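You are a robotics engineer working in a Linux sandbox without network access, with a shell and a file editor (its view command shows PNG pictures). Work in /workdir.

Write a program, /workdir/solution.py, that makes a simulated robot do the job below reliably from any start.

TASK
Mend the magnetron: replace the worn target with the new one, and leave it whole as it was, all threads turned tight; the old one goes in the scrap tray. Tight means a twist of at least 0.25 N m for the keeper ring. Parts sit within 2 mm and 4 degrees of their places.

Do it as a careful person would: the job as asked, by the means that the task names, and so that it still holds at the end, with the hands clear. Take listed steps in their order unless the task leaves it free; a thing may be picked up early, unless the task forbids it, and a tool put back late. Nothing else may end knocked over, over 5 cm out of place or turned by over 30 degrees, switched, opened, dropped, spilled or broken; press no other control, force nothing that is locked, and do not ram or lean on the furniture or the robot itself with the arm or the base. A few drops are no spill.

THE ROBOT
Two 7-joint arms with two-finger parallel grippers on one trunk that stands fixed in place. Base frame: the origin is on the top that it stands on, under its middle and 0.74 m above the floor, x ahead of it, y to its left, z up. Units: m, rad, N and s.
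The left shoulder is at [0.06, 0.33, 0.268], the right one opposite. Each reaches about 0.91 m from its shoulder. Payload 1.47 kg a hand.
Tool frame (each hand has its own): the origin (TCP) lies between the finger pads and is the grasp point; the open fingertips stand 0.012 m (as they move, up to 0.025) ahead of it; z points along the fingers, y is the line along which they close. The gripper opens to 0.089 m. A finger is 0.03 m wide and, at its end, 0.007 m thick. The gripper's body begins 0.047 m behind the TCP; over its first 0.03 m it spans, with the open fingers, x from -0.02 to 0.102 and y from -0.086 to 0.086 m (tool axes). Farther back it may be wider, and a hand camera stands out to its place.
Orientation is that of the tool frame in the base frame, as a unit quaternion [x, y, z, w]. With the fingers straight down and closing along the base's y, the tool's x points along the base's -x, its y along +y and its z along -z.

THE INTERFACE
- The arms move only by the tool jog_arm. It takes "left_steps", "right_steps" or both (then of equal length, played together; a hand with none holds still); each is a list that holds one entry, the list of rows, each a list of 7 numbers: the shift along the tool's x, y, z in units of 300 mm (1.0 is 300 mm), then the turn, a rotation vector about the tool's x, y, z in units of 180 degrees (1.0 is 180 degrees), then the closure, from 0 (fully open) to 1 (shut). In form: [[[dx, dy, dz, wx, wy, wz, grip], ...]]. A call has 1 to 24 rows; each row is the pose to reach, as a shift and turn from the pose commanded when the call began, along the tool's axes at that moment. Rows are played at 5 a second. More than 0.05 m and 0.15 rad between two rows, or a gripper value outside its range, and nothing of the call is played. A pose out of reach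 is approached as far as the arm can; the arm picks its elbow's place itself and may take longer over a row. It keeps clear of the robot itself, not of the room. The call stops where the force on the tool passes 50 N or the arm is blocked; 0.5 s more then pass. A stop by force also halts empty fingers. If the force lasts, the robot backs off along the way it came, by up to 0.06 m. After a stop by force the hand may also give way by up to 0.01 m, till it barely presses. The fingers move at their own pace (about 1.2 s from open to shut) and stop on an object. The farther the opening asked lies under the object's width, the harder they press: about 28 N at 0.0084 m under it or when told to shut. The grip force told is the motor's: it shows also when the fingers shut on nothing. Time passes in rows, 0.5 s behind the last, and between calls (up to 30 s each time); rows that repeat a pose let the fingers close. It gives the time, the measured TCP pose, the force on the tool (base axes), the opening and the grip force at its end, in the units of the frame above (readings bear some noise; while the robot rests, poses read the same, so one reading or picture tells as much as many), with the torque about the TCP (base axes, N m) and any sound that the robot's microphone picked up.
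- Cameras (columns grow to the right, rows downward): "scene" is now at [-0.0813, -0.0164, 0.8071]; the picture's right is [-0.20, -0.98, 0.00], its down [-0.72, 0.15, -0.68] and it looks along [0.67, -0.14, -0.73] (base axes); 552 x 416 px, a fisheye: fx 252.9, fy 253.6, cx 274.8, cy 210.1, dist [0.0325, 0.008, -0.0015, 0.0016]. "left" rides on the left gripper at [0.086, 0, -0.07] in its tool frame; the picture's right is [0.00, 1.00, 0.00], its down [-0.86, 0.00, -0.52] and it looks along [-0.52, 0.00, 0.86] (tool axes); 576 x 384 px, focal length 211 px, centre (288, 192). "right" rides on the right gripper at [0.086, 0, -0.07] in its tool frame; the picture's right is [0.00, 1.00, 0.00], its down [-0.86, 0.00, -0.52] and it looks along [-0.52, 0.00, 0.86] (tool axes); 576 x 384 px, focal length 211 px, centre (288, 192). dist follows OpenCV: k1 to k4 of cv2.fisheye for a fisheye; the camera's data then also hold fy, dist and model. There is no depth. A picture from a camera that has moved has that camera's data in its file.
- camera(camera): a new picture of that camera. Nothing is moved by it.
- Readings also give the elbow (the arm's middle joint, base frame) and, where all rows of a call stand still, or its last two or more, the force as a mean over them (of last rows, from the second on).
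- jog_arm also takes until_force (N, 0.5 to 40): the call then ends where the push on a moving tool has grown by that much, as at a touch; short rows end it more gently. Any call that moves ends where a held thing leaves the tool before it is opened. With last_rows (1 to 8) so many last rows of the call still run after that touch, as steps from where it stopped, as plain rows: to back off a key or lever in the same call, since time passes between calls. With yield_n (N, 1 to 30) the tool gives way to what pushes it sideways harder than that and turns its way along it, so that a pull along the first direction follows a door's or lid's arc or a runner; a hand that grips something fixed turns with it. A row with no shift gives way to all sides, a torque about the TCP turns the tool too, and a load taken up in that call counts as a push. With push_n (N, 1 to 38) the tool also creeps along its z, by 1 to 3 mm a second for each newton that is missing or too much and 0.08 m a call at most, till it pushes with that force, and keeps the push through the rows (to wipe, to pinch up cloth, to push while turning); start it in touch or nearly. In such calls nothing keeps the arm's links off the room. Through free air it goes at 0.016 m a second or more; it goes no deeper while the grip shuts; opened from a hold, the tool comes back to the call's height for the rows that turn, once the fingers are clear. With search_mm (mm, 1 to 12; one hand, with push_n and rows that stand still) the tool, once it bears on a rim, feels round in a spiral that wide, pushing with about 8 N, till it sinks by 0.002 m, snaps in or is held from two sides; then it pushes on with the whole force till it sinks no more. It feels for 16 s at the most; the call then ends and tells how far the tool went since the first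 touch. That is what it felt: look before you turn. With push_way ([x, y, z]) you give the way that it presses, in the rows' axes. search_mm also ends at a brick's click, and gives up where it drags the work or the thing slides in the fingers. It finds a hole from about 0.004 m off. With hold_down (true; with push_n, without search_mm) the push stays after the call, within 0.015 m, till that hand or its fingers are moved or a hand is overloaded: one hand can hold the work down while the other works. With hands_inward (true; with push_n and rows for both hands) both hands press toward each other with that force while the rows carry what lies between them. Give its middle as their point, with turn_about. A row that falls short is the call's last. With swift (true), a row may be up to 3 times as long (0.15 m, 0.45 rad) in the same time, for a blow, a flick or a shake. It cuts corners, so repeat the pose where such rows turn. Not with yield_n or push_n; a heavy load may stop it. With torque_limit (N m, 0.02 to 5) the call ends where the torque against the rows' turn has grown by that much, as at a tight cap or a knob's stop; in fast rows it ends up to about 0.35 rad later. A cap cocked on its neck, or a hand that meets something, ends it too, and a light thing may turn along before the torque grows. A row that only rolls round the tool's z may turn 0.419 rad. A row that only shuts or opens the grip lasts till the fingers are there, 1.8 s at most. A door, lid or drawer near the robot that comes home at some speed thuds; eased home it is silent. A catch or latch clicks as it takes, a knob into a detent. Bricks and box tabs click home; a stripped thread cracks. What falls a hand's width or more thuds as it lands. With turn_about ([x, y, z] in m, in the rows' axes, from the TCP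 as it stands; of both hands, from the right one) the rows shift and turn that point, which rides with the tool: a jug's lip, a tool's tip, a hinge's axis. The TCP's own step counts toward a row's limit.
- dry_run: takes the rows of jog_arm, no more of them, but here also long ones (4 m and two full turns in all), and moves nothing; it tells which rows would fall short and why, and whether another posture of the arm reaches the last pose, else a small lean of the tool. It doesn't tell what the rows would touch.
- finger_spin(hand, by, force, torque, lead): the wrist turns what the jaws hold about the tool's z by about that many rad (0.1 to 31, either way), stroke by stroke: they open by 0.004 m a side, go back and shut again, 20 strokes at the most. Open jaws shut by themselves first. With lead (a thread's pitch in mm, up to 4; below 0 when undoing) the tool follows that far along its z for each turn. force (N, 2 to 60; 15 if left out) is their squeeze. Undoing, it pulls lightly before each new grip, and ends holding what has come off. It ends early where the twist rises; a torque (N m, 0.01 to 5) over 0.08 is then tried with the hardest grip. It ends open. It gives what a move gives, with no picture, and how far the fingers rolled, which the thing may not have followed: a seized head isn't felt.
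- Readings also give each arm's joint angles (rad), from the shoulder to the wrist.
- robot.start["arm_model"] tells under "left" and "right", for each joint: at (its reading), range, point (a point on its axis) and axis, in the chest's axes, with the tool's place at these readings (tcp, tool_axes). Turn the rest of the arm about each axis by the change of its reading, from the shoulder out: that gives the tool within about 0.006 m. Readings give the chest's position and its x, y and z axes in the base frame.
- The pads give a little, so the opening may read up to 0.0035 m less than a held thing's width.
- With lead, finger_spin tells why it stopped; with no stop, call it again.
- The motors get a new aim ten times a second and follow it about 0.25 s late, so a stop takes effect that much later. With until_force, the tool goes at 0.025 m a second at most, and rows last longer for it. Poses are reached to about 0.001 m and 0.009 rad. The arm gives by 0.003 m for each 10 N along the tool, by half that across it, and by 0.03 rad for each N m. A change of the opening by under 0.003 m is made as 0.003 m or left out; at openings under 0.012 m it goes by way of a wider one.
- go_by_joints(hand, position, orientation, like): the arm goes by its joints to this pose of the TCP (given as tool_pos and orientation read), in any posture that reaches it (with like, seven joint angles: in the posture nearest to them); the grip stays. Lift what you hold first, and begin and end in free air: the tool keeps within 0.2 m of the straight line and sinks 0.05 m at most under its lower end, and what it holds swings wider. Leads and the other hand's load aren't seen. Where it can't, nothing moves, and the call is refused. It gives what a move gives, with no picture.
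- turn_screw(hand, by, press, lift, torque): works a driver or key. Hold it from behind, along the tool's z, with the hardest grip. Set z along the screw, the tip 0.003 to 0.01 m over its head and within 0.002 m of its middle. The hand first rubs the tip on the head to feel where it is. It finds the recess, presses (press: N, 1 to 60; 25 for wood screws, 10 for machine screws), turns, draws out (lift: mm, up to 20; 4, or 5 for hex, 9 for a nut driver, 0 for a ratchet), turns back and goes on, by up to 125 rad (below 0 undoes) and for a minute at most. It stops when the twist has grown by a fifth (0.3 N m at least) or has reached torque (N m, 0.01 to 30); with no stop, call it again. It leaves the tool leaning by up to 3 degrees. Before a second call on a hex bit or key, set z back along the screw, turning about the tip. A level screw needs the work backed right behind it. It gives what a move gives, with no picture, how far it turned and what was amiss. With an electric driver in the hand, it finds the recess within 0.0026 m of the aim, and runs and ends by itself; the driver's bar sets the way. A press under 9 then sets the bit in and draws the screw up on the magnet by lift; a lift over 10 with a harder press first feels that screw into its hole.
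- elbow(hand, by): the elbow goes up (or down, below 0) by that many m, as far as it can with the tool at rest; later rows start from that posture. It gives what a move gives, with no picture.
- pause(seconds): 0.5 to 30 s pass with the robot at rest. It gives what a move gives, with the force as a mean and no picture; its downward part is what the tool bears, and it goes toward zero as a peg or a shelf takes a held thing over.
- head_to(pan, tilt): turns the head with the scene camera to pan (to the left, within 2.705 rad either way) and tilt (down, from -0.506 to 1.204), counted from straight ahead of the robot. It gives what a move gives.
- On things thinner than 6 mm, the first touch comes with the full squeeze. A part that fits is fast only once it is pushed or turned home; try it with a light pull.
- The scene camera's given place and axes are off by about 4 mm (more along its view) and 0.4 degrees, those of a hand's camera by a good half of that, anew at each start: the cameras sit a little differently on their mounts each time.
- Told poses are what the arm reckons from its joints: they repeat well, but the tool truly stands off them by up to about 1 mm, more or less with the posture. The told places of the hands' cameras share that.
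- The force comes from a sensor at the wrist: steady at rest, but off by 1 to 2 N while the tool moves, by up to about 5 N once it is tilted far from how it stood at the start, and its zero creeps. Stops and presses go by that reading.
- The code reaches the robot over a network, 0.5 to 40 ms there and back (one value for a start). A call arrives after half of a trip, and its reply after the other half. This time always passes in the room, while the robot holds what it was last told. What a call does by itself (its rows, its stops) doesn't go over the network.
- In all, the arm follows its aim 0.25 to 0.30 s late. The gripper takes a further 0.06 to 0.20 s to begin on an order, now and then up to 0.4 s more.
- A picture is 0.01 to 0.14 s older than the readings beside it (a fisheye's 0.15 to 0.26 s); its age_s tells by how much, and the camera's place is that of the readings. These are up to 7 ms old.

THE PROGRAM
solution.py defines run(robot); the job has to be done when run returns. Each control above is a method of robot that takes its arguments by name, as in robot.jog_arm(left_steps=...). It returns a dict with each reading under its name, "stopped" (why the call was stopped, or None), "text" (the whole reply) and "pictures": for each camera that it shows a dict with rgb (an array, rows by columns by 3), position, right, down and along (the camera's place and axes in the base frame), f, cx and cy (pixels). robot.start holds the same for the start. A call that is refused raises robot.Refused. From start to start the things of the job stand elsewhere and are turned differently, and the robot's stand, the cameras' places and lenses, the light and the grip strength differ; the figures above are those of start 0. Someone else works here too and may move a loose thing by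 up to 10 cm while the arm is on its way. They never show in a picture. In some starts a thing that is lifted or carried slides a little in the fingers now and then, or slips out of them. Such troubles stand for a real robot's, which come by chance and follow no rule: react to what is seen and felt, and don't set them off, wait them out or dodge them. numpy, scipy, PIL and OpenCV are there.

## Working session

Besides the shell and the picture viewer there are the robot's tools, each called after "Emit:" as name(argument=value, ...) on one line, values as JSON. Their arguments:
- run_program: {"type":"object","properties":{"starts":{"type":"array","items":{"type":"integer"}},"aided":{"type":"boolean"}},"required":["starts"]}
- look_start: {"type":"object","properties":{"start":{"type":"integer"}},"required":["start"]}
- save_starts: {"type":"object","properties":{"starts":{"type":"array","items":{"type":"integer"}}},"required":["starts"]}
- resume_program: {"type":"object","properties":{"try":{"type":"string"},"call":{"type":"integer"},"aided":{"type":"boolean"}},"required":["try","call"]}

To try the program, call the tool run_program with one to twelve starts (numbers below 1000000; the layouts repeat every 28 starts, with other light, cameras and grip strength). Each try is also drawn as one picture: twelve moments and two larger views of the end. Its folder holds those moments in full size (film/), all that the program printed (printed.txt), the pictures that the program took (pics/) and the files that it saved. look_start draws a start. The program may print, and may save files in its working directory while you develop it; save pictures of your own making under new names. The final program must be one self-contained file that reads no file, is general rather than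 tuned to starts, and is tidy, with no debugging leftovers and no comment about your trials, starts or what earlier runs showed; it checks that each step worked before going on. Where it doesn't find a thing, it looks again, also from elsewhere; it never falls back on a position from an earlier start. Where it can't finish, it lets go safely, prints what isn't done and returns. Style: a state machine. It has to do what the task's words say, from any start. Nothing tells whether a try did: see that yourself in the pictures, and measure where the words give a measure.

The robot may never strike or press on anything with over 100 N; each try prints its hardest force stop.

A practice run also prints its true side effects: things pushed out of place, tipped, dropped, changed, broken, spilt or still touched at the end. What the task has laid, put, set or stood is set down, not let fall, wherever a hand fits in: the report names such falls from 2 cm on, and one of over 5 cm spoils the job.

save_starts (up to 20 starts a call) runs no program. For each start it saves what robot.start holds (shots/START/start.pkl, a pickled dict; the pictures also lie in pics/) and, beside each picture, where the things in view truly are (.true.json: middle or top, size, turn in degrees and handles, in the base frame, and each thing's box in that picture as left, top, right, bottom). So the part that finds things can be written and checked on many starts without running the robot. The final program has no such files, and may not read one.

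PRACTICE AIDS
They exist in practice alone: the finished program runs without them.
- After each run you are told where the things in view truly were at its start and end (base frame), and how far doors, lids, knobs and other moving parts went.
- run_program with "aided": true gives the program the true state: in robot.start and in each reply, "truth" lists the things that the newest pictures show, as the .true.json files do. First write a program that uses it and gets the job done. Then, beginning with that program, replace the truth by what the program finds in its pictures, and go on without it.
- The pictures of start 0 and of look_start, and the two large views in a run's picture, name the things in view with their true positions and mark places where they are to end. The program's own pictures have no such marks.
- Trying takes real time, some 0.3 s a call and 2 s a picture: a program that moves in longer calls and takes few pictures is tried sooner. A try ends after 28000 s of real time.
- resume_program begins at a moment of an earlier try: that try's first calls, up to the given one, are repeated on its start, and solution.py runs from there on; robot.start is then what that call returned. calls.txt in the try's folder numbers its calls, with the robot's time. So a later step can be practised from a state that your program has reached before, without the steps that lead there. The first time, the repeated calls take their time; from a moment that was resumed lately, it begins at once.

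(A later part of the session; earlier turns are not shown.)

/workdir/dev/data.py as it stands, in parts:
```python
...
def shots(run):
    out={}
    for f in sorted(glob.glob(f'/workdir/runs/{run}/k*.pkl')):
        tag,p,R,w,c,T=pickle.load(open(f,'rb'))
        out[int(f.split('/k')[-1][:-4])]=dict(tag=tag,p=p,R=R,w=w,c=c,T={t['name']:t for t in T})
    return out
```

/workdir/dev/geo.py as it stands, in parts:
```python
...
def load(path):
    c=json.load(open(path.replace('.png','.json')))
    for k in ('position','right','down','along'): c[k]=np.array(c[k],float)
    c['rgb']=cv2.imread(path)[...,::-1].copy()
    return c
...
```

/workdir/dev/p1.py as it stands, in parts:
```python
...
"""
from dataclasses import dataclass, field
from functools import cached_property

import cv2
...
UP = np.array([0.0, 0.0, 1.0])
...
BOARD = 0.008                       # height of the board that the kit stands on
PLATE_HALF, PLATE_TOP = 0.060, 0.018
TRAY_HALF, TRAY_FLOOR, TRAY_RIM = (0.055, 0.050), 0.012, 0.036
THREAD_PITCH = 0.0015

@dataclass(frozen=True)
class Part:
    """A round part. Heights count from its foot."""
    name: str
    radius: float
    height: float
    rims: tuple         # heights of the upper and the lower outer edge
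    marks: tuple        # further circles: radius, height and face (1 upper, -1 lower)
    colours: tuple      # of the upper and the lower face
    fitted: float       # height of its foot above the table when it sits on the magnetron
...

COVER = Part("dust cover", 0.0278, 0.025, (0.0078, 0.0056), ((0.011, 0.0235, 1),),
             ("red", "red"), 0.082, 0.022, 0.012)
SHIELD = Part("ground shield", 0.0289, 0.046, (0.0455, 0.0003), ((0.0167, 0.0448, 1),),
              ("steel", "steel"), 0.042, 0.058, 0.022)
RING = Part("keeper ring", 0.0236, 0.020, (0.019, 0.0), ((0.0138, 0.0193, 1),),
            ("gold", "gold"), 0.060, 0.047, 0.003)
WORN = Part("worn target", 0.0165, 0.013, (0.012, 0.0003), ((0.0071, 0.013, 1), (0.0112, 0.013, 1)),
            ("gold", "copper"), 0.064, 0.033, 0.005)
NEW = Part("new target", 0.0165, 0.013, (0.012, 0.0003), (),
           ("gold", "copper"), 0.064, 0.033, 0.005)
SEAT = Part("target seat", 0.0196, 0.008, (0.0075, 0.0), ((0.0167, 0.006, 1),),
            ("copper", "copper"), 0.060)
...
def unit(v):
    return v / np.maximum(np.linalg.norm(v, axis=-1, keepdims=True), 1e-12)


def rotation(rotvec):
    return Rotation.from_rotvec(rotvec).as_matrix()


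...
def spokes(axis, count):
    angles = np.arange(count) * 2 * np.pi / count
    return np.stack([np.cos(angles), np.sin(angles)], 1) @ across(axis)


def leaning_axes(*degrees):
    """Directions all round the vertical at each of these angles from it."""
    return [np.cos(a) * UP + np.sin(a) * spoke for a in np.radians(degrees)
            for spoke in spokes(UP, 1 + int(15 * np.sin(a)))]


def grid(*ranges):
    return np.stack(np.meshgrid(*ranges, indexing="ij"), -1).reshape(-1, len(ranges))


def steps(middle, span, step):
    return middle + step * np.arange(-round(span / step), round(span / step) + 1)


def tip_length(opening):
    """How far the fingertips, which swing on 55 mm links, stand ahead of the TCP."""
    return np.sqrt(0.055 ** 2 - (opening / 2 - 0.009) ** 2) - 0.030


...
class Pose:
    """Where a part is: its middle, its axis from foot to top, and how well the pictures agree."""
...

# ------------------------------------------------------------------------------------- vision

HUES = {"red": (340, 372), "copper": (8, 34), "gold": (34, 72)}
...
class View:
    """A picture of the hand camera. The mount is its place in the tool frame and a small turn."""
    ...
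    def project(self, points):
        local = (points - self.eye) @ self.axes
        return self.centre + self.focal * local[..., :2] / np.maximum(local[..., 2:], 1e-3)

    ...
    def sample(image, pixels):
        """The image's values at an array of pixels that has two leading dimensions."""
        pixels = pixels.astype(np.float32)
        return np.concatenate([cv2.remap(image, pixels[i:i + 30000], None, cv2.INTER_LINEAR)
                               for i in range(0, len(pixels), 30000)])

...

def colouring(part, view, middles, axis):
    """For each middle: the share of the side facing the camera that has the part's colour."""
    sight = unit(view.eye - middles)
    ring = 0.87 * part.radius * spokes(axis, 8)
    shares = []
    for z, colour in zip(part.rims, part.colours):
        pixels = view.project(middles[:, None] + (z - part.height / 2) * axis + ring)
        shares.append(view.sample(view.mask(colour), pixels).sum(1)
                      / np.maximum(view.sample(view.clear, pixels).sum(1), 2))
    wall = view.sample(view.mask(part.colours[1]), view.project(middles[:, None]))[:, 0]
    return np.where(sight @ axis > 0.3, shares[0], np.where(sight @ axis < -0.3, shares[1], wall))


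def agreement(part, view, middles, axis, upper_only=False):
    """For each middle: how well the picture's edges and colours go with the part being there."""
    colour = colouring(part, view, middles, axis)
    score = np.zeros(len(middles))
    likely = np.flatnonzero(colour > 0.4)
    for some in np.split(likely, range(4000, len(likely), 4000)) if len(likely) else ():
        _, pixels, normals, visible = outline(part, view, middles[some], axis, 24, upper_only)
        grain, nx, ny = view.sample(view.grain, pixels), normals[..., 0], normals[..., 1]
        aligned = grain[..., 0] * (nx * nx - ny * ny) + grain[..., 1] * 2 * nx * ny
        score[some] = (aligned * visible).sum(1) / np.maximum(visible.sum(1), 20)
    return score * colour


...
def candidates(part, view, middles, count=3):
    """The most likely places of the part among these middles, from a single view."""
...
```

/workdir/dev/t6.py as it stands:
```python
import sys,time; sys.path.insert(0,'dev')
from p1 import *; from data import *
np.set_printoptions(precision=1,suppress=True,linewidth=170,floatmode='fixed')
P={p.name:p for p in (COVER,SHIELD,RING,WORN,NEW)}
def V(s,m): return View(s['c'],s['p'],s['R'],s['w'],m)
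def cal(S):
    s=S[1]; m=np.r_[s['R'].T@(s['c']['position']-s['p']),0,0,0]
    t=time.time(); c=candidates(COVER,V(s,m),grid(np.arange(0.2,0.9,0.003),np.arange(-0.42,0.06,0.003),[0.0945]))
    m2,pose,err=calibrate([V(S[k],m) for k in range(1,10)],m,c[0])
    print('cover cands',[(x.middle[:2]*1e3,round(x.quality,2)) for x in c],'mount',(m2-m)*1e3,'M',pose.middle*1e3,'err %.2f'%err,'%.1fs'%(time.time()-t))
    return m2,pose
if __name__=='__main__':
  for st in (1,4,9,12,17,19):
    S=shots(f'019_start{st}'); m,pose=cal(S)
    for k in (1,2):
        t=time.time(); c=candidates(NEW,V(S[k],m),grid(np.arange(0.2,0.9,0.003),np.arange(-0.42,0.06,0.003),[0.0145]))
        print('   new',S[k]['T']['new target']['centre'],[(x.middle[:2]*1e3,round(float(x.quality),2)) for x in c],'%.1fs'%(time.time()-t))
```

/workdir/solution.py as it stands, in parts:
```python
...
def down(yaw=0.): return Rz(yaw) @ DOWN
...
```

```bash
cd /workdir; python - <<'E'
s=open('dev/p1.py').read()
s=s.replace('0.0278, 0.025, (0.0078, 0.0056), ((0.011, 0.0235, 1),)','0.0276, 0.025, (0.0082, 0.0062), ((0.0109, 0.0235, 1),)')
s=s.replace('0.0289, 0.046, (0.0455, 0.0003), ((0.0167, 0.0448, 1),)','0.029, 0.046, (0.0455, 0.0), ((0.0168, 0.0448, 1),)')
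s=s.replace('0.0236, 0.020, (0.019, 0.0), ((0.0138, 0.0193, 1),)','0.0236, 0.020, (0.019, 0.0005), ((0.0137, 0.0195, 1),)')
s=s.replace('0.0165, 0.013, (0.012, 0.0003)','0.0162, 0.013, (0.012, 0.0008)')
open('dev/p1.py','w').write(s)
E
python dev/t7.py 2>&1 | grep -E "^\('(held|below|top)" | cut -c1-420
```

```text
('below', 'ground shield', 0) 1:[0.0 -0.0] q0.80 | 9:[-0.3 0.3] q0.88 | 12:[0.3 -0.1] q0.77 | 17:[0.3 -0.3] q0.86
('below', 'keeper ring', 0) 1:[-0.4 -0.3] q0.91 | 9:[-0.5 -0.1] q0.88 | 12:[-0.3 0.1] q0.85 | 17:[0.4 0.2] q0.80
('below', 'new target', 0) 1:[0.2 -1.2] q0.59 | 9:[-0.4 -0.3] q0.68 | 12:[0.0 -0.8] q0.63 | 17:[1.1 -0.3] q0.60
('below', 'target seat', 0) 1:[-0.4 -0.9] q0.77 | 9:[-0.2 -1.0] q0.66 | 12:[-0.4 0.1] q0.80 | 17:[0.4 -0.9] q0.70
('held', 'dust cover', 0) 1:[0.2 0.1 -1.2] y0.3 t1/0 q0.78 | 1:[-0.3 -0.1 -0.6] y0.1 t1/0 q0.83 | 4:[0.8 0.5 -1.0] y-0.0 t1/1 q0.76 | 9:[0.0 -0.3 -0.8] y0.4 t1/0 q0.82 | 9:[-0.5 -0.4 -0.8] y0.2 t1/0 q0.84 | 12:[-0.5 0.3 -0.3] y0.2 t1/0 q0.81 | 12:[-0.2 0.9 -0.4] y0.2 t1/0 q0.82 | 17:[0.1 0.7 -0.9] y0.0 t1/0 q0.81 | 17:[-0.2 0.8 -0.2] y0.0 t1/0 q0.83 | 19:[-0.3 1.0 -1.3] y-0.3 t1/0 q0.81
('held', 'ground shield', 0) 1:[-0.7 -0.4 -0.1] y0.4 t0/0 q0.87 | 1:[0.2 0.1 -0.7] y0.3 t1/1 q0.86 | 4:[0.1 0.6 0.1] y0.2 t0/0 q0.84 | 9:[-0.6 0.5 -0.3] y0.7 t1/1 q0.80 | 9:[-0.1 0.2 -0.4] y0.4 t1/0 q0.89 | 12:[0.2 0.4 -0.5] y0.3 t0/1 q0.83 | 12:[0.4 0.9 0.3] y0.1 t0/0 q0.85 | 17:[-0.1 0.3 -0.3] y0.2 t0/0 q0.84 | 17:[0.4 0.8 -0.1] y-0.1 t1/0 q0.86 | 19:[-0.4 1.1 -0.6] y0.1 t1/0 q0.70
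('held', 'keeper ring', 0) 1:[0.4 -0.0 0.4] y0.2 t0/0 q0.98 | 1:[-0.3 -0.6 0.2] y0.1 t1/0 q0.90 | 4:[0.3 -0.4 0.1] y-0.1 t1/0 q0.90 | 9:[0.0 -0.8 -0.4] y0.4 t0/0 q0.98 | 9:[0.2 -0.5 0.4] y0.3 t1/1 q0.97 | 12:[0.2 -0.5 0.6] y0.4 t1/0 q0.97 | 12:[-0.2 -0.2 0.8] y0.0 t1/0 q0.92 | 17:[0.3 0.1 0.2] y0.1 t1/1 q0.93 | 17:[0.5 0.3 0.6] y-0.0 t1/0 q0.95
('held', 'new target', 0) 1:[-0.6 -0.1 0.2] y0.2 t30/28 q0.90 | 9:[-0.3 -0.4 0.1] y0.4 t3/0 q0.99 | 12:[-0.5 -0.4 2.0] y0.1 t18/20 q0.96 | 17:[0.2 0.0 0.2] y-0.1 t3/1 q0.94
('held', 'worn target', 0) 1:[0.1 -0.4 0.8] y0.4 t1/0 q0.94 | 9:[-0.2 -1.0 0.7] y0.4 t2/1 q0.93 | 12:[-0.6 -0.0 0.9] y0.4 t2/0 q0.93 | 17:[0.2 -0.1 -0.6] y-0.1 t1/0 q0.95
('top', 'dust cover', np.False_) 1:[-0.1 -0.1 -0.6] t0/0 q0.90 | 9:[0.1 0.5 -1.2] t1/0 q0.86 | 12:[0.6 0.6 -0.4] t1/0 q0.90 | 17:[0.4 0.0 -0.0] t0/0 q0.93
('top', 'dust cover', np.True_) 1:[-0.0 0.3 -1.2] t1/0 q0.78 | 4:[0.1 0.0 -0.9] t0/0 q0.86 | 9:[-0.2 0.3 -0.8] t0/0 q0.79 | 12:[-0.2 -0.0 -0.6] t0/0 q0.84 | 17:[-0.1 -0.1 -0.5] t0/0 q0.83 | 19:[0.2 -0.0 -0.9] t0/0 q0.84
('top', 'ground shield', np.False_) 1:[-0.3 -0.9 0.3] t2/0 q0.73 | 9:[-0.7 -0.0 -0.9] t1/0 q0.87 | 12:[-0.2 0.0 0.2] t1/0 q0.73 | 17:[0.4 -0.1 0.1] t0/0 q0.82
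('top', 'ground shield', np.True_) 1:[0.1 0.1 -0.6] t0/0 q0.85 | 4:[0.5 0.7 0.1] t0/0 q0.82 | 9:[-0.3 0.6 -0.7] t1/0 q0.78 | 12:[-0.1 0.3 -0.0] t0/0 q0.83 | 17:[0.1 0.4 -0.6] t0/0 q0.88 | 19:[-0.3 -0.1 -0.0] t0/0 q0.69
('top', 'keeper ring', np.False_) 1:[0.1 0.4 -0.6] t1/0 q0.87 | 9:[-0.4 0.3 -0.1] t0/0 q0.82 | 12:[0.1 0.5 -0.5] t1/0 q0.82 | 17:[0.7 0.3 0.0] t1/0 q0.87
('top', 'keeper ring', np.True_) 1:[0.0 0.0 -0.4] t0/0 q0.85 | 4:[0.3 0.5 0.1] t0/0 q0.87 | 9:[0.1 0.4 -0.4] t0/0 q0.89 | 12:[0.2 0.1 -0.1] t0/0 q0.91 | 17:[0.0 0.1 -0.5] t1/0 q0.88 | 19:[-0.1 0.1 0.2] t1/0 q0.77
('top', 'new target', np.False_) 1:[-0.7 -1.7 3.9] t5/29 q0.60 | 9:[-0.5 0.4 -1.3] t4/0 q0.87 | 12:[0.5 -1.4 2.6] t6/20 q1.00 | 17:[0.3 0.7 -2.0] t5/0 q0.93
('top', 'worn target', np.True_) 1:[0.0 0.4 -0.9] t2/0 q0.92 | 4:[0.2 0.9 -0.8] t2/0 q0.90 | 9:[-0.3 0.1 -0.8] t2/0 q0.89 | 12:[0.6 0.2 -0.1] t2/0 q0.72 | 17:[0.4 0.3 -0.5] t2/0 q0.89
```

```bash
cd /workdir; python - <<'E'
s=open('dev/p1.py').read()
old=s[s.index("def colouring("):s.index("def agreement(")]
new='''def colouring(part, view, middles, axis):
    """For each middle: the share of the side facing the camera that has the part's colour."""
    def share(radius, z, colour):
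        ring = (z - part.height / 2) * axis + radius * spokes(axis, 8)
        pixels = view.project(middles[:, None] + ring)
        return (view.sample(view.mask(colour), pixels).sum(1)
                / np.maximum(view.sample(view.clear, pixels).sum(1), 2))

    upper, lower = (share(0.87 * part.radius, *face) for face in zip(part.rims, part.colours))
    if not part.marks:
        upper = np.minimum(upper, share(0.56 * part.radius, part.rims[0], part.colours[0]))
    facing = unit(view.eye - middles) @ axis
    wall = share(0.001, part.height / 2, part.colours[1])
    return np.where(facing > 0.3, upper, np.where(facing < -0.3, lower, wall))


'''
s=s.replace(old,new)
s=s.replace("from dataclasses import dataclass, field\n","from dataclasses import dataclass, field\nfrom enum import Enum, auto\n")
s+='''

def find_tray(view):
    """The tray's middle and its turn, if the view shows the whole of it."""
    xs, ys = steps(view.eye[0], 0.3, 0.002), steps(view.eye[1] + 0.07, 0.2, 0.002)
    plane = grid(xs, ys, [(BOARD + TRAY_RIM) / 2]).reshape(len(xs), len(ys), 3)
    mask = (view.sample(view.mask("gold"), view.project(plane)) > 0.5).astype(np.uint8)
    cv2.drawContours(mask, cv2.findContours(mask, cv2.RETR_EXTERNAL, cv2.CHAIN_APPROX_NONE)[0],
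                     -1, 1, cv2.FILLED)
    mask = cv2.morphologyEx(mask, cv2.MORPH_OPEN, cv2.getStructuringElement(cv2.MORPH_ELLIPSE, (31, 31)))
    for contour in cv2.findContours(mask, cv2.RETR_EXTERNAL, cv2.CHAIN_APPROX_NONE)[0]:
        rim = plane[contour[:, 0, 1], contour[:, 0, 0], :2].astype(np.float32)
        middle, size, degrees = cv2.minAreaRect(rim)
        if 0.09 < min(size) and max(size) < 0.135:
            return np.array(middle), np.radians(degrees + 90 * (size[1] > size[0]))
    return None


def find_heading(views, axis):
    """The magnetron's turn, from the two brass nuts on its water pipes."""
    headings = np.radians(np.arange(-180, 180, 2))
    nuts = np.array([[x, y, 0.030] for x in (-0.016, -0.009, 0.009, 0.016) for y in (0.052, 0.060)])
    points = np.array([nuts @ rotation(heading * UP).T + [*axis, 0] for heading in headings])
    score = sum(view.sample(view.mask("gold"), view.project(points)).sum(1) for view in views)
    return headings[score.argmax()]
'''
open('dev/p1.py','w').write(s)
E
cat > dev/t9.py <<'E'
import sys,time; sys.path.insert(0,'dev')
from t6 import *
for st in (1,4,9,12,17,19):
    S=shots(f'019_start{st}'); m,pose=cal(S)
    print('heading',np.degrees(find_heading([V(S[k],m) for k in range(1,10)],pose.middle[:2])))
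    for k in (1,2,26,28):
        if k in S and 'scrap tray' in S[k]['T']:
            r=find_tray(V(S[k],m)); T=S[k]['T']['scrap tray']
            print('  ',k,None if r is None else ((r[0]-T['centre'][:2])*1e3,round((np.degrees(r[1])-T['yaw']+90)%180-90)))
S=shots('019_start1'); m,pose=cal(S); v=V(S[8],m)
pl=grid(steps(0.51,0.07,0.0002),steps(-0.16,0.06,0.0002),[0.030]).reshape(701,601,3)
im=v.sample(v.rgb,v.project(pl)); v=V(S[7],m); im2=v.sample(v.rgb,v.project(pl))
im=np.ascontiguousarray(np.hstack([im,im2])[...,::-1])
for x in (-0.016,-0.009,0.009,0.016):
    for y in (0.052,0.060):
        for o in (0,601): cv2.circle(im,(o+int((y+0.03)/0.0002),int((x+0.07)/0.0002)),3,(255,0,0),-1)
cv2.imwrite('v/a.png',im)
E
python dev/t9.py | grep -v "^cover c"
```

```text
heading 0.0
   1 (array([-12.1,   3.6]), 20)
   2 (array([1.3, 3.4]), 1)
   26 (array([0.2, 2.5]), 0)
   28 (array([2.5, 4.1]), -7)
heading 0.0
   1 None
   2 None
   26 (array([-1.0,  3.9]), 0)
   28 None
heading 0.0
   1 (array([4.2, 2.4]), -1)
   2 (array([1.1, 2.0]), 0)
   26 (array([-0.2,  2.1]), 0)
   28 (array([1.4, 6.2]), 89)
heading 0.0
   1 (array([2.9, 2.3]), 89)
   2 (array([-1.6,  5.0]), 1)
   26 (array([-0.1,  3.0]), 0)
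   28 (array([6.3, 5.3]), -73)
heading 0.0
   1 (array([4.4, 2.7]), 1)
   2 (array([0.9, 2.7]), 1)
   26 (array([0.2, 2.2]), 1)
   28 (array([3.1, 2.7]), -8)
heading 0.0
   1 (array([3.3, 1.7]), -1)
   2 (array([-0.7,  2.1]), 1)
```

View /workdir/v/a.png

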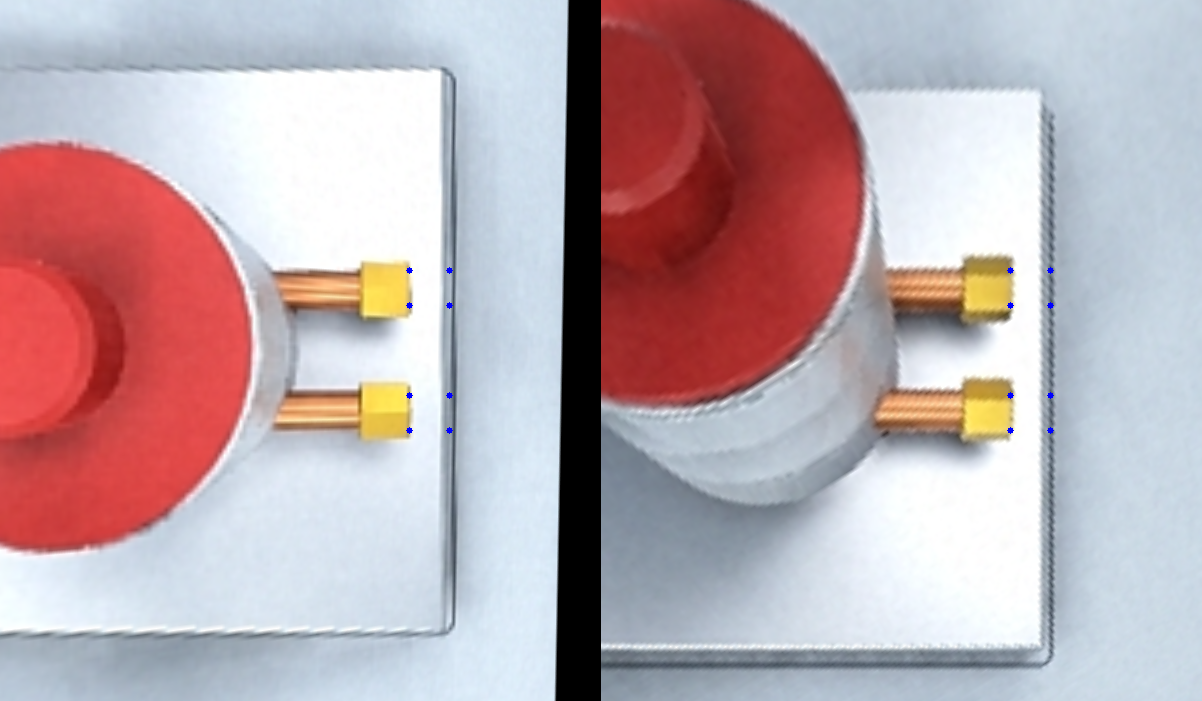

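```bash
cd /workdir; python - <<'E'
s=open('dev/p1.py').read()
old=s[s.index("def find_tray("):s.index("def find_heading(")]
new='''def find_tray(view):
    """The largest yellow patch: its middle, its turn, and whether it is the whole tray."""
    xs, ys = steps(view.eye[0], 0.4, 0.002), steps(view.eye[1] + 0.08, 0.2, 0.002)
    plane = grid(xs, ys, [TRAY_RIM - 0.01]).reshape(len(xs), len(ys), 3)
    mask = (view.sample(view.mask("gold"), view.project(plane)) > 0.5).astype(np.uint8)
    cv2.drawContours(mask, contours(mask), -1, 1, cv2.FILLED)
    disc = cv2.getStructuringElement(cv2.MORPH_ELLIPSE, (21, 21))
    patches = contours(cv2.morphologyEx(mask, cv2.MORPH_OPEN, disc))
    if not patches or max(map(cv2.contourArea, patches)) < 700:
        return None
    rim = max(patches, key=cv2.contourArea)[:, 0]
    middle, size, degrees = cv2.minAreaRect(plane[rim[:, 1], rim[:, 0], :2].astype(np.float32))
    turn = np.radians(degrees + 90 * (size[1] > size[0]))
    return Tray(np.array(middle), turn, 0.09 < min(size) and max(size) < 0.13)


'''
s=s.replace(old,'''def contours(mask):
    return cv2.findContours(mask, cv2.RETR_EXTERNAL, cv2.CHAIN_APPROX_NONE)[0]


'''+new)
s=s.replace("for y in (0.052, 0.060)])","for y in (0.044, 0.050)])")
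s=s.replace('''# ------------------------------------------------------------------------------------- vision
''','''@dataclass
class Tray:
    middle: np.ndarray
    turn: float
    whole: bool


# ------------------------------------------------------------------------------------- vision
''')
open('dev/p1.py','w').write(s)
E
cat > dev/p2.py <<'E'


# ------------------------------------------------------------------------------------- motion

FULL_OPENING = 0.089
WORK_YAW = np.pi / 2            # the fingers close along x, and the camera is on the right
YAW_RANGE = (0.7, 3.9)          # what the wrist covers in the working posture
WORK_POSTURE = [-1.5, -0.35, 1.5, 1.9, 0.35, 1.25, 1.3]
TRAVEL_HEIGHT = 0.14            # of the TCP, at which the fingertips clear the whole kit
LEFT_LIMIT = 0.0                # the leaflet stands beyond this


class Trouble(Exception):
    """A step didn't go as it should."""


def wrap(angle):
    return (angle + np.pi) % (2 * np.pi) - np.pi


def downward(yaw):
    """The tool's axes with the fingers straight down."""
    return rotation(yaw * UP) @ np.diag([-1.0, 1.0, -1.0])


class Hand:
    """One arm, moved in the base frame. It raises Trouble when it is stopped or loses its load."""

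    def __init__(self, robot, side):
        self.robot, self.side = robot, side
        self.yaw, self.load = 0.0, None
        self.read(robot.start)
        self.closure = max(0.0, 1 - self.opening / FULL_OPENING)

    def read(self, reply):
        self.tcp = np.array(reply[self.side + "_tool_pos"])
        self.axes = Rotation.from_quat(reply[self.side + "_orientation"]).as_matrix()
        self.opening = reply[self.side + "_width"]
        self.force = np.array(reply[self.side + "_wrist_force"])
        self.twist = reply[self.side + "_moment"][2]
        self.stopped = reply.get("stopped")
        self.yaw += wrap(np.arctan2(-self.axes[0, 1], self.axes[1, 1]) - self.yaw)
        if self.load and self.opening < self.load.width - 0.006:
            name, self.load = self.load.name, None
            raise Trouble(f"the {name} has left the fingers")

    def row(self, position, yaw):
        turn = Rotation.from_matrix(self.axes.T @ downward(yaw)).as_rotvec()
        return [*((position - self.tcp) @ self.axes / 0.3), *(turn / np.pi)]

    def jog(self, rows, **options):
        rows = [[*map(float, row), self.closure] for row in rows]
        self.read(self.robot.jog_arm(**{self.side + "_steps": [rows]}, **options))

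    def stay(self, rows=1, **options):
        self.jog([[0] * 6] * rows, **options)

    def rest(self):
        self.read(self.robot.pause(seconds=0.5))

    def move(self, goal, yaw=None, step=0.04, **options):
        """Goes in a straight line. With until_force, returns whether it ended at a touch."""
        goal, yaw = np.array(goal, float), self.yaw if yaw is None else yaw
        for _ in range(8):
            count = 1 + int(max(np.linalg.norm(goal - self.tcp) / step, abs(yaw - self.yaw) / 0.14))
            shares = np.arange(1, min(count, 21) + 1) / count
            self.jog([self.row(self.tcp + share * (goal - self.tcp), self.yaw + share * (yaw - self.yaw))
                      for share in shares], **options)
            if self.stopped and "until_force" in options:
                return True
            if self.stopped or shares[-1] == 1:
                break
        if self.stopped or np.linalg.norm(goal - self.tcp) > 0.005 or abs(yaw - self.yaw) > 0.1:
            raise Trouble(f"the hand didn't get to {np.round(goal, 3)}")
        return False

    def to_height(self, z, **options):
        return self.move([*self.tcp[:2], z], **options)

    def travel(self, goal, yaw=WORK_YAW):
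        """Goes to a place over the kit, rising first."""
        if self.tcp[2] < TRAVEL_HEIGHT - 0.01:
            self.to_height(TRAVEL_HEIGHT)
        self.move(goal, yaw)

    def align(self, goal):
        """Settles over the goal. The arm ignores tiny steps, so each comes with a small bob."""
        yaw = self.yaw
        self.move(goal)
        for _ in range(6):
            if np.linalg.norm((goal - self.tcp)[:2]) < 0.0003:
                break
            self.jog([self.row(goal + 0.0016 * UP, yaw), self.row(goal, yaw)])

    def roll(self, angle, step, **options):
        """Turns about the tool's axis, clockwise from above for a positive angle."""
        count = int(np.ceil(abs(angle) / step))
        self.jog([[0, 0, 0, 0, 0, angle * k / count / np.pi] for k in range(1, count + 1)], **options)

    def open(self, opening):
        self.load = None
        self.closure = max(0.0, 1 - opening / FULL_OPENING)
        self.stay()

    def close_on(self, part):
        self.closure = 1.0
        self.stay()
        if abs(self.opening - part.width) > 0.003:
            raise Trouble(f"the fingers closed to {self.opening:.3f} m, not on the {part.name}")
        self.load = part


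def hand_points(opening):
    """Points on the underside of the fingers and of the gripper's body, in the tool frame."""
    finger = [(0, 0), (0.007, 0), (0.012, 0.02), (0.022, 0.035), (0.035, 0.055)]
    fingers = [[x, side * (opening / 2 + out), tip_length(opening) - back]
               for x in (-0.015, 0, 0.015) for side in (-1, 1) for out, back in finger]
    return np.vstack([fingers, grid(np.linspace(-0.02, 0.102, 8), np.linspace(-0.086, 0.086, 10), [-0.047])])


@dataclass
class Block:
    """An upright obstacle: a box, grown all round by a radius. A hollow one is only its walls."""
    middle: np.ndarray
    top: float
    half: tuple = (0.0, 0.0)
    turn: float = 0.0
    radius: float = 0.0
    hollow: bool = False

    def distance(self, points):
        beyond = np.abs((points[:, :2] - self.middle[:2]) @ rotation(self.turn * UP)[:2, :2]) - self.half
        sideways = np.linalg.norm(np.maximum(beyond, 0), axis=1) + np.minimum(beyond.max(1), 0) - self.radius
        return np.maximum(np.abs(sideways) - 0.003 if self.hollow else sideways, points[:, 2] - self.top).min()


# ------------------------------------------------------------------------------------ the job

TIGHT = 0.25                    # N m that the keeper ring needs
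THREAD_START = 0.0645           # height of the ring's foot as the thread takes
TRIES_PER_STEP = 7
SURVEY_PLACES = [(0.56, -0.24), (0.72, -0.22), (0.42, -0.22), (0.56, -0.10), (0.72, -0.10), (0.42, -0.10)]
FIELD = (np.arange(0.15, 0.95, 0.003), np.arange(-0.42, 0.06, 0.003))
PARKING = {COVER: (-0.22, 0.0), SHIELD: (-0.16, 0.07), RING: (-0.14, -0.03)}    # from the magnetron
SPARE_PLACES = [(-0.12, 0.145), (-0.21, 0.14), (-0.20, -0.07), (0.0, 0.15)]
LIES_ON = {COVER: SHIELD, SHIELD: RING, RING: NEW, NEW: SEAT, WORN: SEAT}


class Goal(Enum):
    BOARD = "on the board"
    TRAY = "in the scrap tray"
    MAGNETRON = "on the magnetron"


PLAN = [(COVER, Goal.BOARD), (SHIELD, Goal.BOARD), (RING, Goal.BOARD), (WORN, Goal.TRAY),
        (NEW, Goal.MAGNETRON), (RING, Goal.MAGNETRON), (SHIELD, Goal.MAGNETRON), (COVER, Goal.MAGNETRON)]


class State(Enum):
    PREPARE = auto()
    SURVEY = auto()
    SIGHT = auto()
    LOCATE = auto()
    GRIP = auto()
    UNSCREW = auto()
    CARRY = auto()
    SET_DOWN = auto()
    SET_ASIDE = auto()
    INSERT = auto()
    SCREW = auto()
    TIGHTEN = auto()
    CHECK = auto()
    RECOVER = auto()
    FINISH = auto()
    DONE = auto()


class Job:
    """The state machine. Each state is a method of the same name that returns the next state."""

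    def __init__(self, robot):
        self.robot = robot
        self.hand = Hand(robot, "right")
        camera = robot.start["pictures"]["right"]["position"]
        self.mount = np.array([*((camera - self.hand.tcp) @ self.hand.axes), 0, 0, 0])
        self.plan = list(PLAN)
        self.tries = 0
        self.axis = self.heading = self.tray = None
        self.poses = {}         # where the parts that aren't on the magnetron were last seen
        self.stack = [SEAT, WORN, RING, SHIELD, COVER]
        self.held = None        # the held part's middle, from the TCP in base axes

    def run(self):
        state = State.PREPARE
        while state is not State.DONE:
            try:
                state = getattr(self, state.name.lower())()
            except (Trouble, self.robot.Refused) as trouble:
                print(f"{state.name}: {trouble}")
                self.tries += 1
                if state is State.FINISH or self.tries > TRIES_PER_STEP + 2:
                    break
                state = State.RECOVER
        for part, goal in self.plan:
            print(f"Not done: the {part.name} is still to be put {goal.value}.")
        if not self.plan:
            print("The target is replaced and the magnetron is whole again.")

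    @property
    def part(self):
        return self.plan[0][0]

    @property
    def goal(self):
        return self.plan[0][1]

    # ---- seeing

    def look(self):
        self.hand.rest()
        picture = self.robot.camera(camera="right")["pictures"]["right"]
        return View(picture, self.hand.tcp, self.hand.axes, self.hand.opening, self.mount)

    def look_at(self, place, ahead, height=TRAVEL_HEIGHT):
        """A view with the TCP that far beyond the place; the camera is 86 mm short of the TCP."""
        self.hand.travel([place[0], min(place[1] + ahead, LEFT_LIMIT), height])
        return self.look()

    def look_around(self, near=None):
        """Yields views of the whole bench, beginning nearest to the given place."""
        places = SURVEY_PLACES
        if near is not None:
            places = sorted(places, key=lambda p: np.hypot(p[0] - near[0], p[1] - near[1]))
        for place in places:
            self.hand.travel([*place, 0.26])
            yield self.look()

    def fitted_pose(self, part):
        return Pose(np.array([*self.axis, part.fitted + part.height / 2]))

    def on_magnetron(self, pose):
        return np.linalg.norm(pose.middle[:2] - self.axis) < 0.008 and pose.middle[2] > 0.055

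    def inspect(self, part, guess):
        """Looks closely, from two sides, for the part near the guess. Returns its pose or None,
        and the view from above."""
        views = [self.look_at(guess.middle, 0.07), self.look_at(guess.middle, -0.015)]
        x, y, z = guess.middle
        around = steps(x, 0.014, 0.002), steps(y, 0.014, 0.002)
        raised = z > 0.055
        pose = match(part, views, grid(*around, steps(z, 0.004, 0.004)), [UP], raised)
        if pose.quality < 0.72 or not raised and part is not SHIELD and part.radius < 0.02:
            highest = 0.1 if np.linalg.norm(guess.middle[:2] - self.axis) < 0.06 else 0.03
            heights = np.arange(part.height / 2, highest + part.radius, 0.004)
            other = match(part, views, grid(*around, heights), leaning_axes(0, 15, 30))
            pose = max(pose, other, key=lambda p: p.quality)
        return pose if pose.quality > 0.6 else None, views[0]

    def find(self, part, guess):
        """Finds the part: where it should be, else near there, else anywhere on the bench."""
        views = self.look_around(None if guess is None else guess.middle)
        if guess is not None:
            pose, view = self.inspect(part, guess)
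            if pose:
                return pose
            views = chain([view], views)
        heights = [BOARD + part.height / 2] + [part.fitted + part.height / 2] * (part in self.stack)
        middles = grid(*FIELD, heights)
        for view in views:
            for guess in candidates(part, view, middles):
                near = np.linalg.norm(middles[:, :2] - guess.middle[:2], axis=1) < 0.012
                pose, _ = self.inspect(part, guess)
                if pose:
                    return pose
                middles = middles[~near]
        raise Trouble(f"can't find the {part.name}")

    def locate_tray(self):
        for view in chain([None] if self.tray else [], self.look_around()):
            tray = find_tray(view) if view else self.tray
            for _ in range(3):
                if tray is None:
                    break
                before, tray = tray, find_tray(self.look_at(tray.middle, 0.04, 0.19))
                if tray and tray.whole and np.linalg.norm(tray.middle - before.middle) < 0.02:
                    self.tray = tray
                    return
        raise Trouble("can't find the scrap tray")

    def note_axis(self, pose):
        moved = np.linalg.norm(pose.middle[:2] - self.axis) > 0.0015
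        self.axis = pose.middle[:2] if moved else (self.axis + pose.middle[:2]) / 2

    def measure_hold(self):
        """The held part's pose, which shows how it has slid or tipped in the fingers."""
        view, hand = self.look(), self.hand
        offsets = grid(steps(0, 0.008, 0.0016), [0], steps(0.003, 0.008, 0.0016))
        axes = [rotation(angle * hand.axes[:, 1]) @ UP for angle in np.radians(steps(0, 36, 6))]
        pose = match(self.part, [view], hand.tcp + self.held + offsets @ hand.axes.T, axes)
        if pose.quality < 0.5:
            raise Trouble(f"can't make out the {self.part.name} in the fingers")
        offset = (pose.middle - hand.tcp) @ hand.axes
        self.held = hand.axes @ (offset * [1, 0, 1])
        return pose, view

    # ---- room to work

    def stack_top(self):
        return self.stack[-1].fitted + self.stack[-1].height

    def obstacles(self):
        pipes = self.axis + rotation(self.heading * UP)[:2, 1] * 0.035
        blocks = [Block(self.axis, PLATE_TOP, (PLATE_HALF, PLATE_HALF), self.heading),
                  Block(pipes, 0.037, (0.019, 0.019), self.heading),
                  Block(self.axis, self.stack_top(), radius=0.029),
                  Block(self.tray.middle, TRAY_RIM, TRAY_HALF, self.tray.turn, hollow=True),
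                  Block(np.array([self.axis[0], LEFT_LIMIT + 0.36]), 0.3, (1.0, 0.3))]
        return blocks + [Block(pose.middle, pose.middle[2] + part.height / 2, radius=part.radius)
                         for part, pose in self.poses.items() if part is not self.part]

    def grip_yaw(self, pose, tcp, opening):
        """The turn of the hand that keeps clear of things and, on a leaning part, closes along
        the line that it leans about."""
        blocks, points = self.obstacles(), hand_points(opening)

        def merit(yaw):
            tool = downward(yaw)
            clearance = min(block.distance(tcp + points @ tool.T) for block in blocks)
            askew = abs(tool[:, 1] @ pose.axis) if pose.tilt > 10 else 0
            return min(clearance, 0.006) - 0.05 * askew - 0.0005 * abs(yaw - WORK_YAW)

        return max(WORK_YAW + np.arange(-9, 24) * 0.1, key=merit)

    def free_place(self):
        """The part's own parking place, or else a spare one, with nothing near."""
        offsets = [PARKING[self.part]] * (self.part in PARKING) + SPARE_PLACES
        blocks = self.obstacles()

        def room(offset):
            point = np.array([[*(self.axis + offset), BOARD]])
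            return min(0.05, *(block.distance(point) for block in blocks))

        return self.axis + max(offsets, key=room)

    def tcp_for(self, place, foot):
        """Where the TCP has to be for the held part's foot to be at this place and height."""
        return np.array([*place, foot + self.part.height / 2]) - self.held

    def foot_height(self):
        return self.hand.tcp[2] + self.held[2] - self.part.height / 2

    def grip_height(self, foot):
        return foot + self.part.bite + tip_length(self.part.width)

    def lower_onto(self, place, floor):
        """Lowers the held part till it touches, then lets go of it."""
        hand = self.hand
        hand.move(self.tcp_for(place, floor + 0.016), step=0.02)
        if not hand.move(self.tcp_for(place, floor - 0.014), step=0.002, until_force=3):
            raise Trouble(f"felt nothing under the {self.part.name}")
        self.poses[self.part] = Pose(np.array([*place, floor + self.part.height / 2]))
        self.release()

    def release(self):
        self.hand.open(self.part.width + 0.013)
        self.hand.to_height(self.hand.tcp[2] + 0.012, step=0.006)

    def regrip_ring(self, yaw, foot):
        self.hand.open(RING.width + 0.013)
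        goal = np.array([*self.axis, self.grip_height(foot)])
        self.hand.move(goal, yaw)
        self.hand.align(goal)
        self.hand.close_on(RING)

    # ---- states

    def prepare(self):
        """Takes the left hand out of the way and brings the right arm into its working posture."""
        left = Hand(self.robot, "left")
        left.to_height(0.40)
        left.move([0.50, 0.18, 0.40])
        self.hand.read(self.robot.go_by_joints(
            hand="right", position=[*SURVEY_PLACES[0], 0.30], like=WORK_POSTURE,
            orientation=Rotation.from_matrix(downward(WORK_YAW)).as_quat().tolist()))
        self.hand.yaw = WORK_YAW
        self.hand.open(FULL_OPENING)
        return State.SURVEY

    def survey(self):
        """Finds the magnetron by its cover and calibrates the camera on it; then the rest."""
        middles = grid(*FIELD, [COVER.fitted + COVER.height / 2])
        for wide in self.look_around():
            found = candidates(COVER, wide, middles)
            if found and found[0].quality > 0.45:
                break
        else:
            raise Trouble("can't find the magnetron")
        views, place = [wide], found[0].middle * [1, 1, 0]
        for yaw, ahead, z in ((WORK_YAW, 0.0, 0.24), (WORK_YAW, 0.07, 0.14), (0.6, 0.0, 0.135),
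                              (0.6, 0.06, 0.135), (2.4, 0.0, 0.135), (2.4, 0.06, 0.135),
                              (4.2, 0.06, 0.135), (4.2, 0.0, 0.135), (WORK_YAW, 0.0, 0.135)):
            self.hand.move(place - ahead * downward(yaw)[:, 0] + z * UP, yaw)
            views.append(self.look())
        mount, pose, error = calibrate(views, self.mount, found[0])
        if error > 0.8:
            raise Trouble("the views of the cover don't agree")
        self.mount, self.axis = mount, pose.middle[:2]
        self.heading = find_heading(views, self.axis)
        self.locate_tray()
        self.poses[NEW] = self.find(NEW, None)
        return State.SIGHT

    def sight(self):
        """Looks at the place that the part is to go to, while the hand is still empty."""
        if self.goal is Goal.TRAY:
            self.locate_tray()
        return State.LOCATE

    def locate(self):
        part = self.part
        guess = self.fitted_pose(part) if part in self.stack else self.poses[part]
        pose = self.poses[part] = self.find(part, guess)
        if part in self.stack and pose.middle[2] > 0.055:
            self.note_axis(pose)
        return State.GRIP

    def grip(self):
        hand, part, pose = self.hand, self.part, self.poses[self.part]
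        opening = part.width + 0.013
        mounted = self.on_magnetron(pose)
        foot = pose.middle[2] - part.height / 2
        if mounted and abs(foot - part.fitted) < 0.0025:
            foot = part.fitted
        elif abs(foot - BOARD) < 0.0025 and pose.tilt < 10:
            foot = BOARD
        goal = np.array([*(self.axis if mounted else pose.middle[:2]), self.grip_height(foot)])
        yaw = WORK_YAW if mounted else self.grip_yaw(pose, goal, opening)
        hand.open(opening)
        hand.travel([*goal[:2], TRAVEL_HEIGHT], yaw)
        hand.align(goal + (part.height - part.bite + 0.008) * UP)
        if hand.move(goal, step=0.004, until_force=4):
            hand.to_height(hand.tcp[2] + 0.0025)
            if hand.tcp[2] - goal[2] > part.height - part.bite:
                raise Trouble(f"the fingers met something above the {part.name}")
        hand.close_on(part)
        self.held = (foot + part.height / 2 - hand.tcp[2]) * UP
        return State.UNSCREW if part is RING and mounted else State.CARRY

    def unscrew(self):
        """Undoes the ring stroke by stroke, pressing down so that the magnetron doesn't turn along,
        and pulls lightly after each stroke to feel whether it is off."""
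        hand, foot = self.hand, self.foot_height()
        for stroke in range(12):
            before = hand.tcp[2]
            hand.stay(4, push_n=6, push_way=[0, 0, -1])
            if hand.tcp[2] - before > 0.003:
                return State.CARRY
            self.regrip_ring(YAW_RANGE[0], foot)
            if stroke == 0:
                hand.roll(-0.5, 0.1, push_n=12)
            hand.roll(hand.yaw - YAW_RANGE[0] - 3.1, 0.3, push_n=5, torque_limit=0.2)
            rise = THREAD_PITCH * (hand.yaw - YAW_RANGE[0]) / (2 * np.pi)
            foot = min(foot + rise, THREAD_START)
        raise Trouble("the keeper ring doesn't come off")

    def carry(self):
        """Lifts the part clear of the magnetron and takes it to its goal."""
        hand, part = self.hand, self.part
        askew = self.poses[part].tilt > 10
        if part in self.stack:
            self.stack.remove(part)
        hand.to_height(hand.tcp[2] + 0.006, step=0.002)
        hand.to_height(self.tcp_for(self.axis, self.stack_top() + 0.016)[2], step=0.012)
        if askew and self.goal is Goal.MAGNETRON:
            return State.SET_ASIDE
        self.place = {Goal.BOARD: self.free_place(), Goal.TRAY: self.tray.middle,
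                      Goal.MAGNETRON: self.axis}[self.goal]
        hand.move([*self.place, hand.tcp[2]], WORK_YAW, step=0.02)
        return State.INSERT if self.goal is Goal.MAGNETRON else State.SET_DOWN

    def set_down(self):
        _, view = self.measure_hold()
        if self.goal is Goal.TRAY:
            floor = grid(*(steps(c, 0.03, 0.005) for c in self.place), [TRAY_FLOOR])
            pixels = view.project(floor[None])
            if view.sample(view.mask("gold"), pixels).sum() < 0.85 * view.sample(view.clear, pixels).sum():
                raise Trouble("the scrap tray isn't where it was")
        self.lower_onto(self.place, TRAY_FLOOR if self.goal is Goal.TRAY else BOARD)
        return State.CHECK

    def set_aside(self):
        """Puts the held part down on the board, to be picked up afresh."""
        hand, place = self.hand, self.free_place()
        clear = self.tcp_for(place, self.stack_top() + 0.016)[2]
        if hand.tcp[2] < clear - 0.002:
            hand.to_height(clear, step=0.006)
        hand.move([*place, hand.tcp[2]], WORK_YAW, step=0.02)
        self.lower_onto(place, BOARD + 0.006)
        return State.SIGHT

    def insert(self):
        """Lowers the part into its place, feeling for it if it stops on a rim."""
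        hand, part = self.hand, self.part
        gripped = self.held
        pose, _ = self.measure_hold()
        if pose.tilt > (7 if part is NEW else 4) or np.linalg.norm(self.held - gripped) > 0.0035:
            raise Trouble(f"the {part.name} has shifted in the fingers")
        home = THREAD_START if part is RING else part.fitted
        hand.align(self.tcp_for(self.axis, self.stack_top() + 0.005))
        if not hand.move(self.tcp_for(self.axis, home - 0.005), step=0.002, until_force=3):
            raise Trouble(f"felt nothing under the {part.name}")
        if self.foot_height() > home + 0.0014:
            hand.stay(4, push_n=5, search_mm=3)
        if self.foot_height() > home + 0.0022:
            raise Trouble(f"the {part.name} doesn't go into its place")
        self.stack.append(part)
        del self.poses[part]
        if part is RING:
            return State.SCREW
        self.release()
        return State.CHECK

    def screw(self):
        """Runs the ring down its thread till the twist rises."""
        hand, foot = self.hand, THREAD_START
        for _ in range(10):
            self.regrip_ring(YAW_RANGE[1], foot)
            hand.roll(3.1, 0.25, push_n=5, torque_limit=0.2)
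            foot = max(foot - THREAD_PITCH * (YAW_RANGE[1] - hand.yaw) / (2 * np.pi), RING.fitted)
            if hand.stopped and foot < RING.fitted + 0.001:
                return State.TIGHTEN
            if hand.stopped:
                break
        raise Trouble("the keeper ring doesn't run down its thread")

    def tighten(self):
        """Turns slowly, pressing down, till the wrist reads a twist well over the one asked for."""
        hand = self.hand
        for yaw in (2.6, 3.2, 2.0):
            self.regrip_ring(yaw, RING.fitted)
            hand.roll(0.6, 0.025, push_n=12, torque_limit=1.5 * TIGHT)
            if hand.stopped:
                self.release()
                return State.CHECK
        raise Trouble("the keeper ring doesn't get tight")

    def check(self):
        """Looks whether the part has ended where it belongs."""
        part = self.part
        mounted = self.goal is Goal.MAGNETRON
        wanted = self.fitted_pose(part) if mounted else self.poses[part]
        pose = self.find(part, wanted)
        off = pose.middle - wanted.middle
        if mounted:
            good = np.linalg.norm(off[:2]) < 0.003 and abs(off[2]) < 0.002 and pose.tilt < 6
        elif self.goal is Goal.TRAY:
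            good = np.linalg.norm(off[:2]) < 0.025 and off[2] < 0.015
        else:
            good = off[2] < 0.005 and pose.tilt < 10
        if not (good and mounted):
            self.poses[part] = pose
        if not good:
            raise Trouble(f"the {part.name} isn't {self.goal.value} as it should be")
        if mounted:
            self.note_axis(pose)
        self.plan.pop(0)
        self.tries = 0
        return State.SIGHT if self.plan else State.FINISH

    def recover(self):
        """Frees the hand without dropping anything, so that the step can begin anew."""
        hand = self.hand
        if hand.load and hand.load not in self.stack:
            self.set_aside()
        elif self.axis is not None and self.plan:
            if hand.tcp[2] < TRAVEL_HEIGHT:
                hand.open(max(hand.opening, self.part.width) + 0.013)
            if self.part not in self.stack:
                self.poses[self.part] = Pose(np.array([*hand.tcp[:2], BOARD + self.part.height / 2]))
        if self.tries > TRIES_PER_STEP:
            return State.FINISH
        return State.SIGHT if NEW in self.poses or NEW in self.stack else State.SURVEY

    def finish(self):
        self.hand.travel([*self.hand.tcp[:2], 0.25], self.hand.yaw)
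        return State.DONE


def run(robot):
    Job(robot).run()
E
sed -i 's/^from functools import cached_property/from functools import cached_property\nfrom itertools import chain/' dev/p1.py
cat > dev/dbg.py <<'E'


# ======== development wrapper ========
import pickle as _pk, time as _time
np.set_printoptions(precision=4,suppress=True,linewidth=200)
_S={'n':0,'t':0,'truth':{}}
_read=Hand.read
def _r(self,reply):
    _S['t']=reply.get('time',_S['t'])
    if reply.get('stopped') and VERB: print(f"      stop t={_S['t']:.0f} z={reply[self.side+'_tool_pos'][2]} F={reply[self.side+'_wrist_force']} Mz={reply[self.side+'_moment'][2]}",reply['stopped'][:110])
    _read(self,reply)
Hand.read=_r
def _look(self):
    self.hand.rest(); rep=self.robot.camera(camera='right'); pic=rep['pictures']['right']; _S['n']+=1
    for t in rep.get('truth',[]): _S['truth'][t['name']]=t
    _pk.dump((_S.get('state','')+' '+(self.part.name if self.plan else ''),self.hand.tcp,self.hand.axes,self.hand.opening,dict(pic,mount=self.mount),rep.get('truth',[])),open(f"k{_S['n']:02d}.pkl",'wb'))
    return View(pic,self.hand.tcp,self.hand.axes,self.hand.opening,self.mount)
Job.look=_look
def _cmp(part,p):
    T=_S['truth'].get(part.name)
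    return f"{part.name} {np.round(p.middle,4)} tilt {p.tilt:.0f} q {p.quality:.2f}"+(f" | err {np.round((p.middle-T['centre'])*1e3,1)} tilt {T['tilt']}" if T else '')
_match=match
def match(part,views,middles,axes,*a):
    t=_time.process_time(); p=_match(part,views,middles,axes,*a)
    if _S.get('incal') is None: print(f"    k{_S['n']} match[{len(axes)}] {_cmp(part,p)} {_time.process_time()-t:.1f}s")
    return p
_cal=calibrate
def calibrate(v,m,p):
    _S['incal']=1; r=_cal(v,m,p); del _S['incal']; print('    calib',np.round((r[0]-m)*1e3,1),r[1].middle,'err %.2f'%r[2]); return r
for _st in State:
    if _st is State.DONE: continue
    def _w(f,name):
        def g(self):
            _S['state']=name
            if name in('LOCATE','UNSCREW','SCREW','TIGHTEN','RECOVER','SET_ASIDE','FINISH'): print(f"{name.lower()} {self.part.name if self.plan else ''} t={_S['t']:.0f}")
            return f(self)
        return g
    setattr(Job,_st.name.lower(),_w(getattr(Job,_st.name.lower()),_st.name))
_rel=Job.release
def _release(self):
    print(f"    release foot {self.foot_height():.4f} held {np.round(self.held*1e3,1)} F {self.hand.force} Mz {self.hand.twist} yaw {self.hand.yaw:.2f}"); _rel(self)
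Job.release=_release
VERB=True
E
cat dev/p1.py dev/p2.py dev/dbg.py > solution.py; python -c "import solution"
```

```text
(no output)
```

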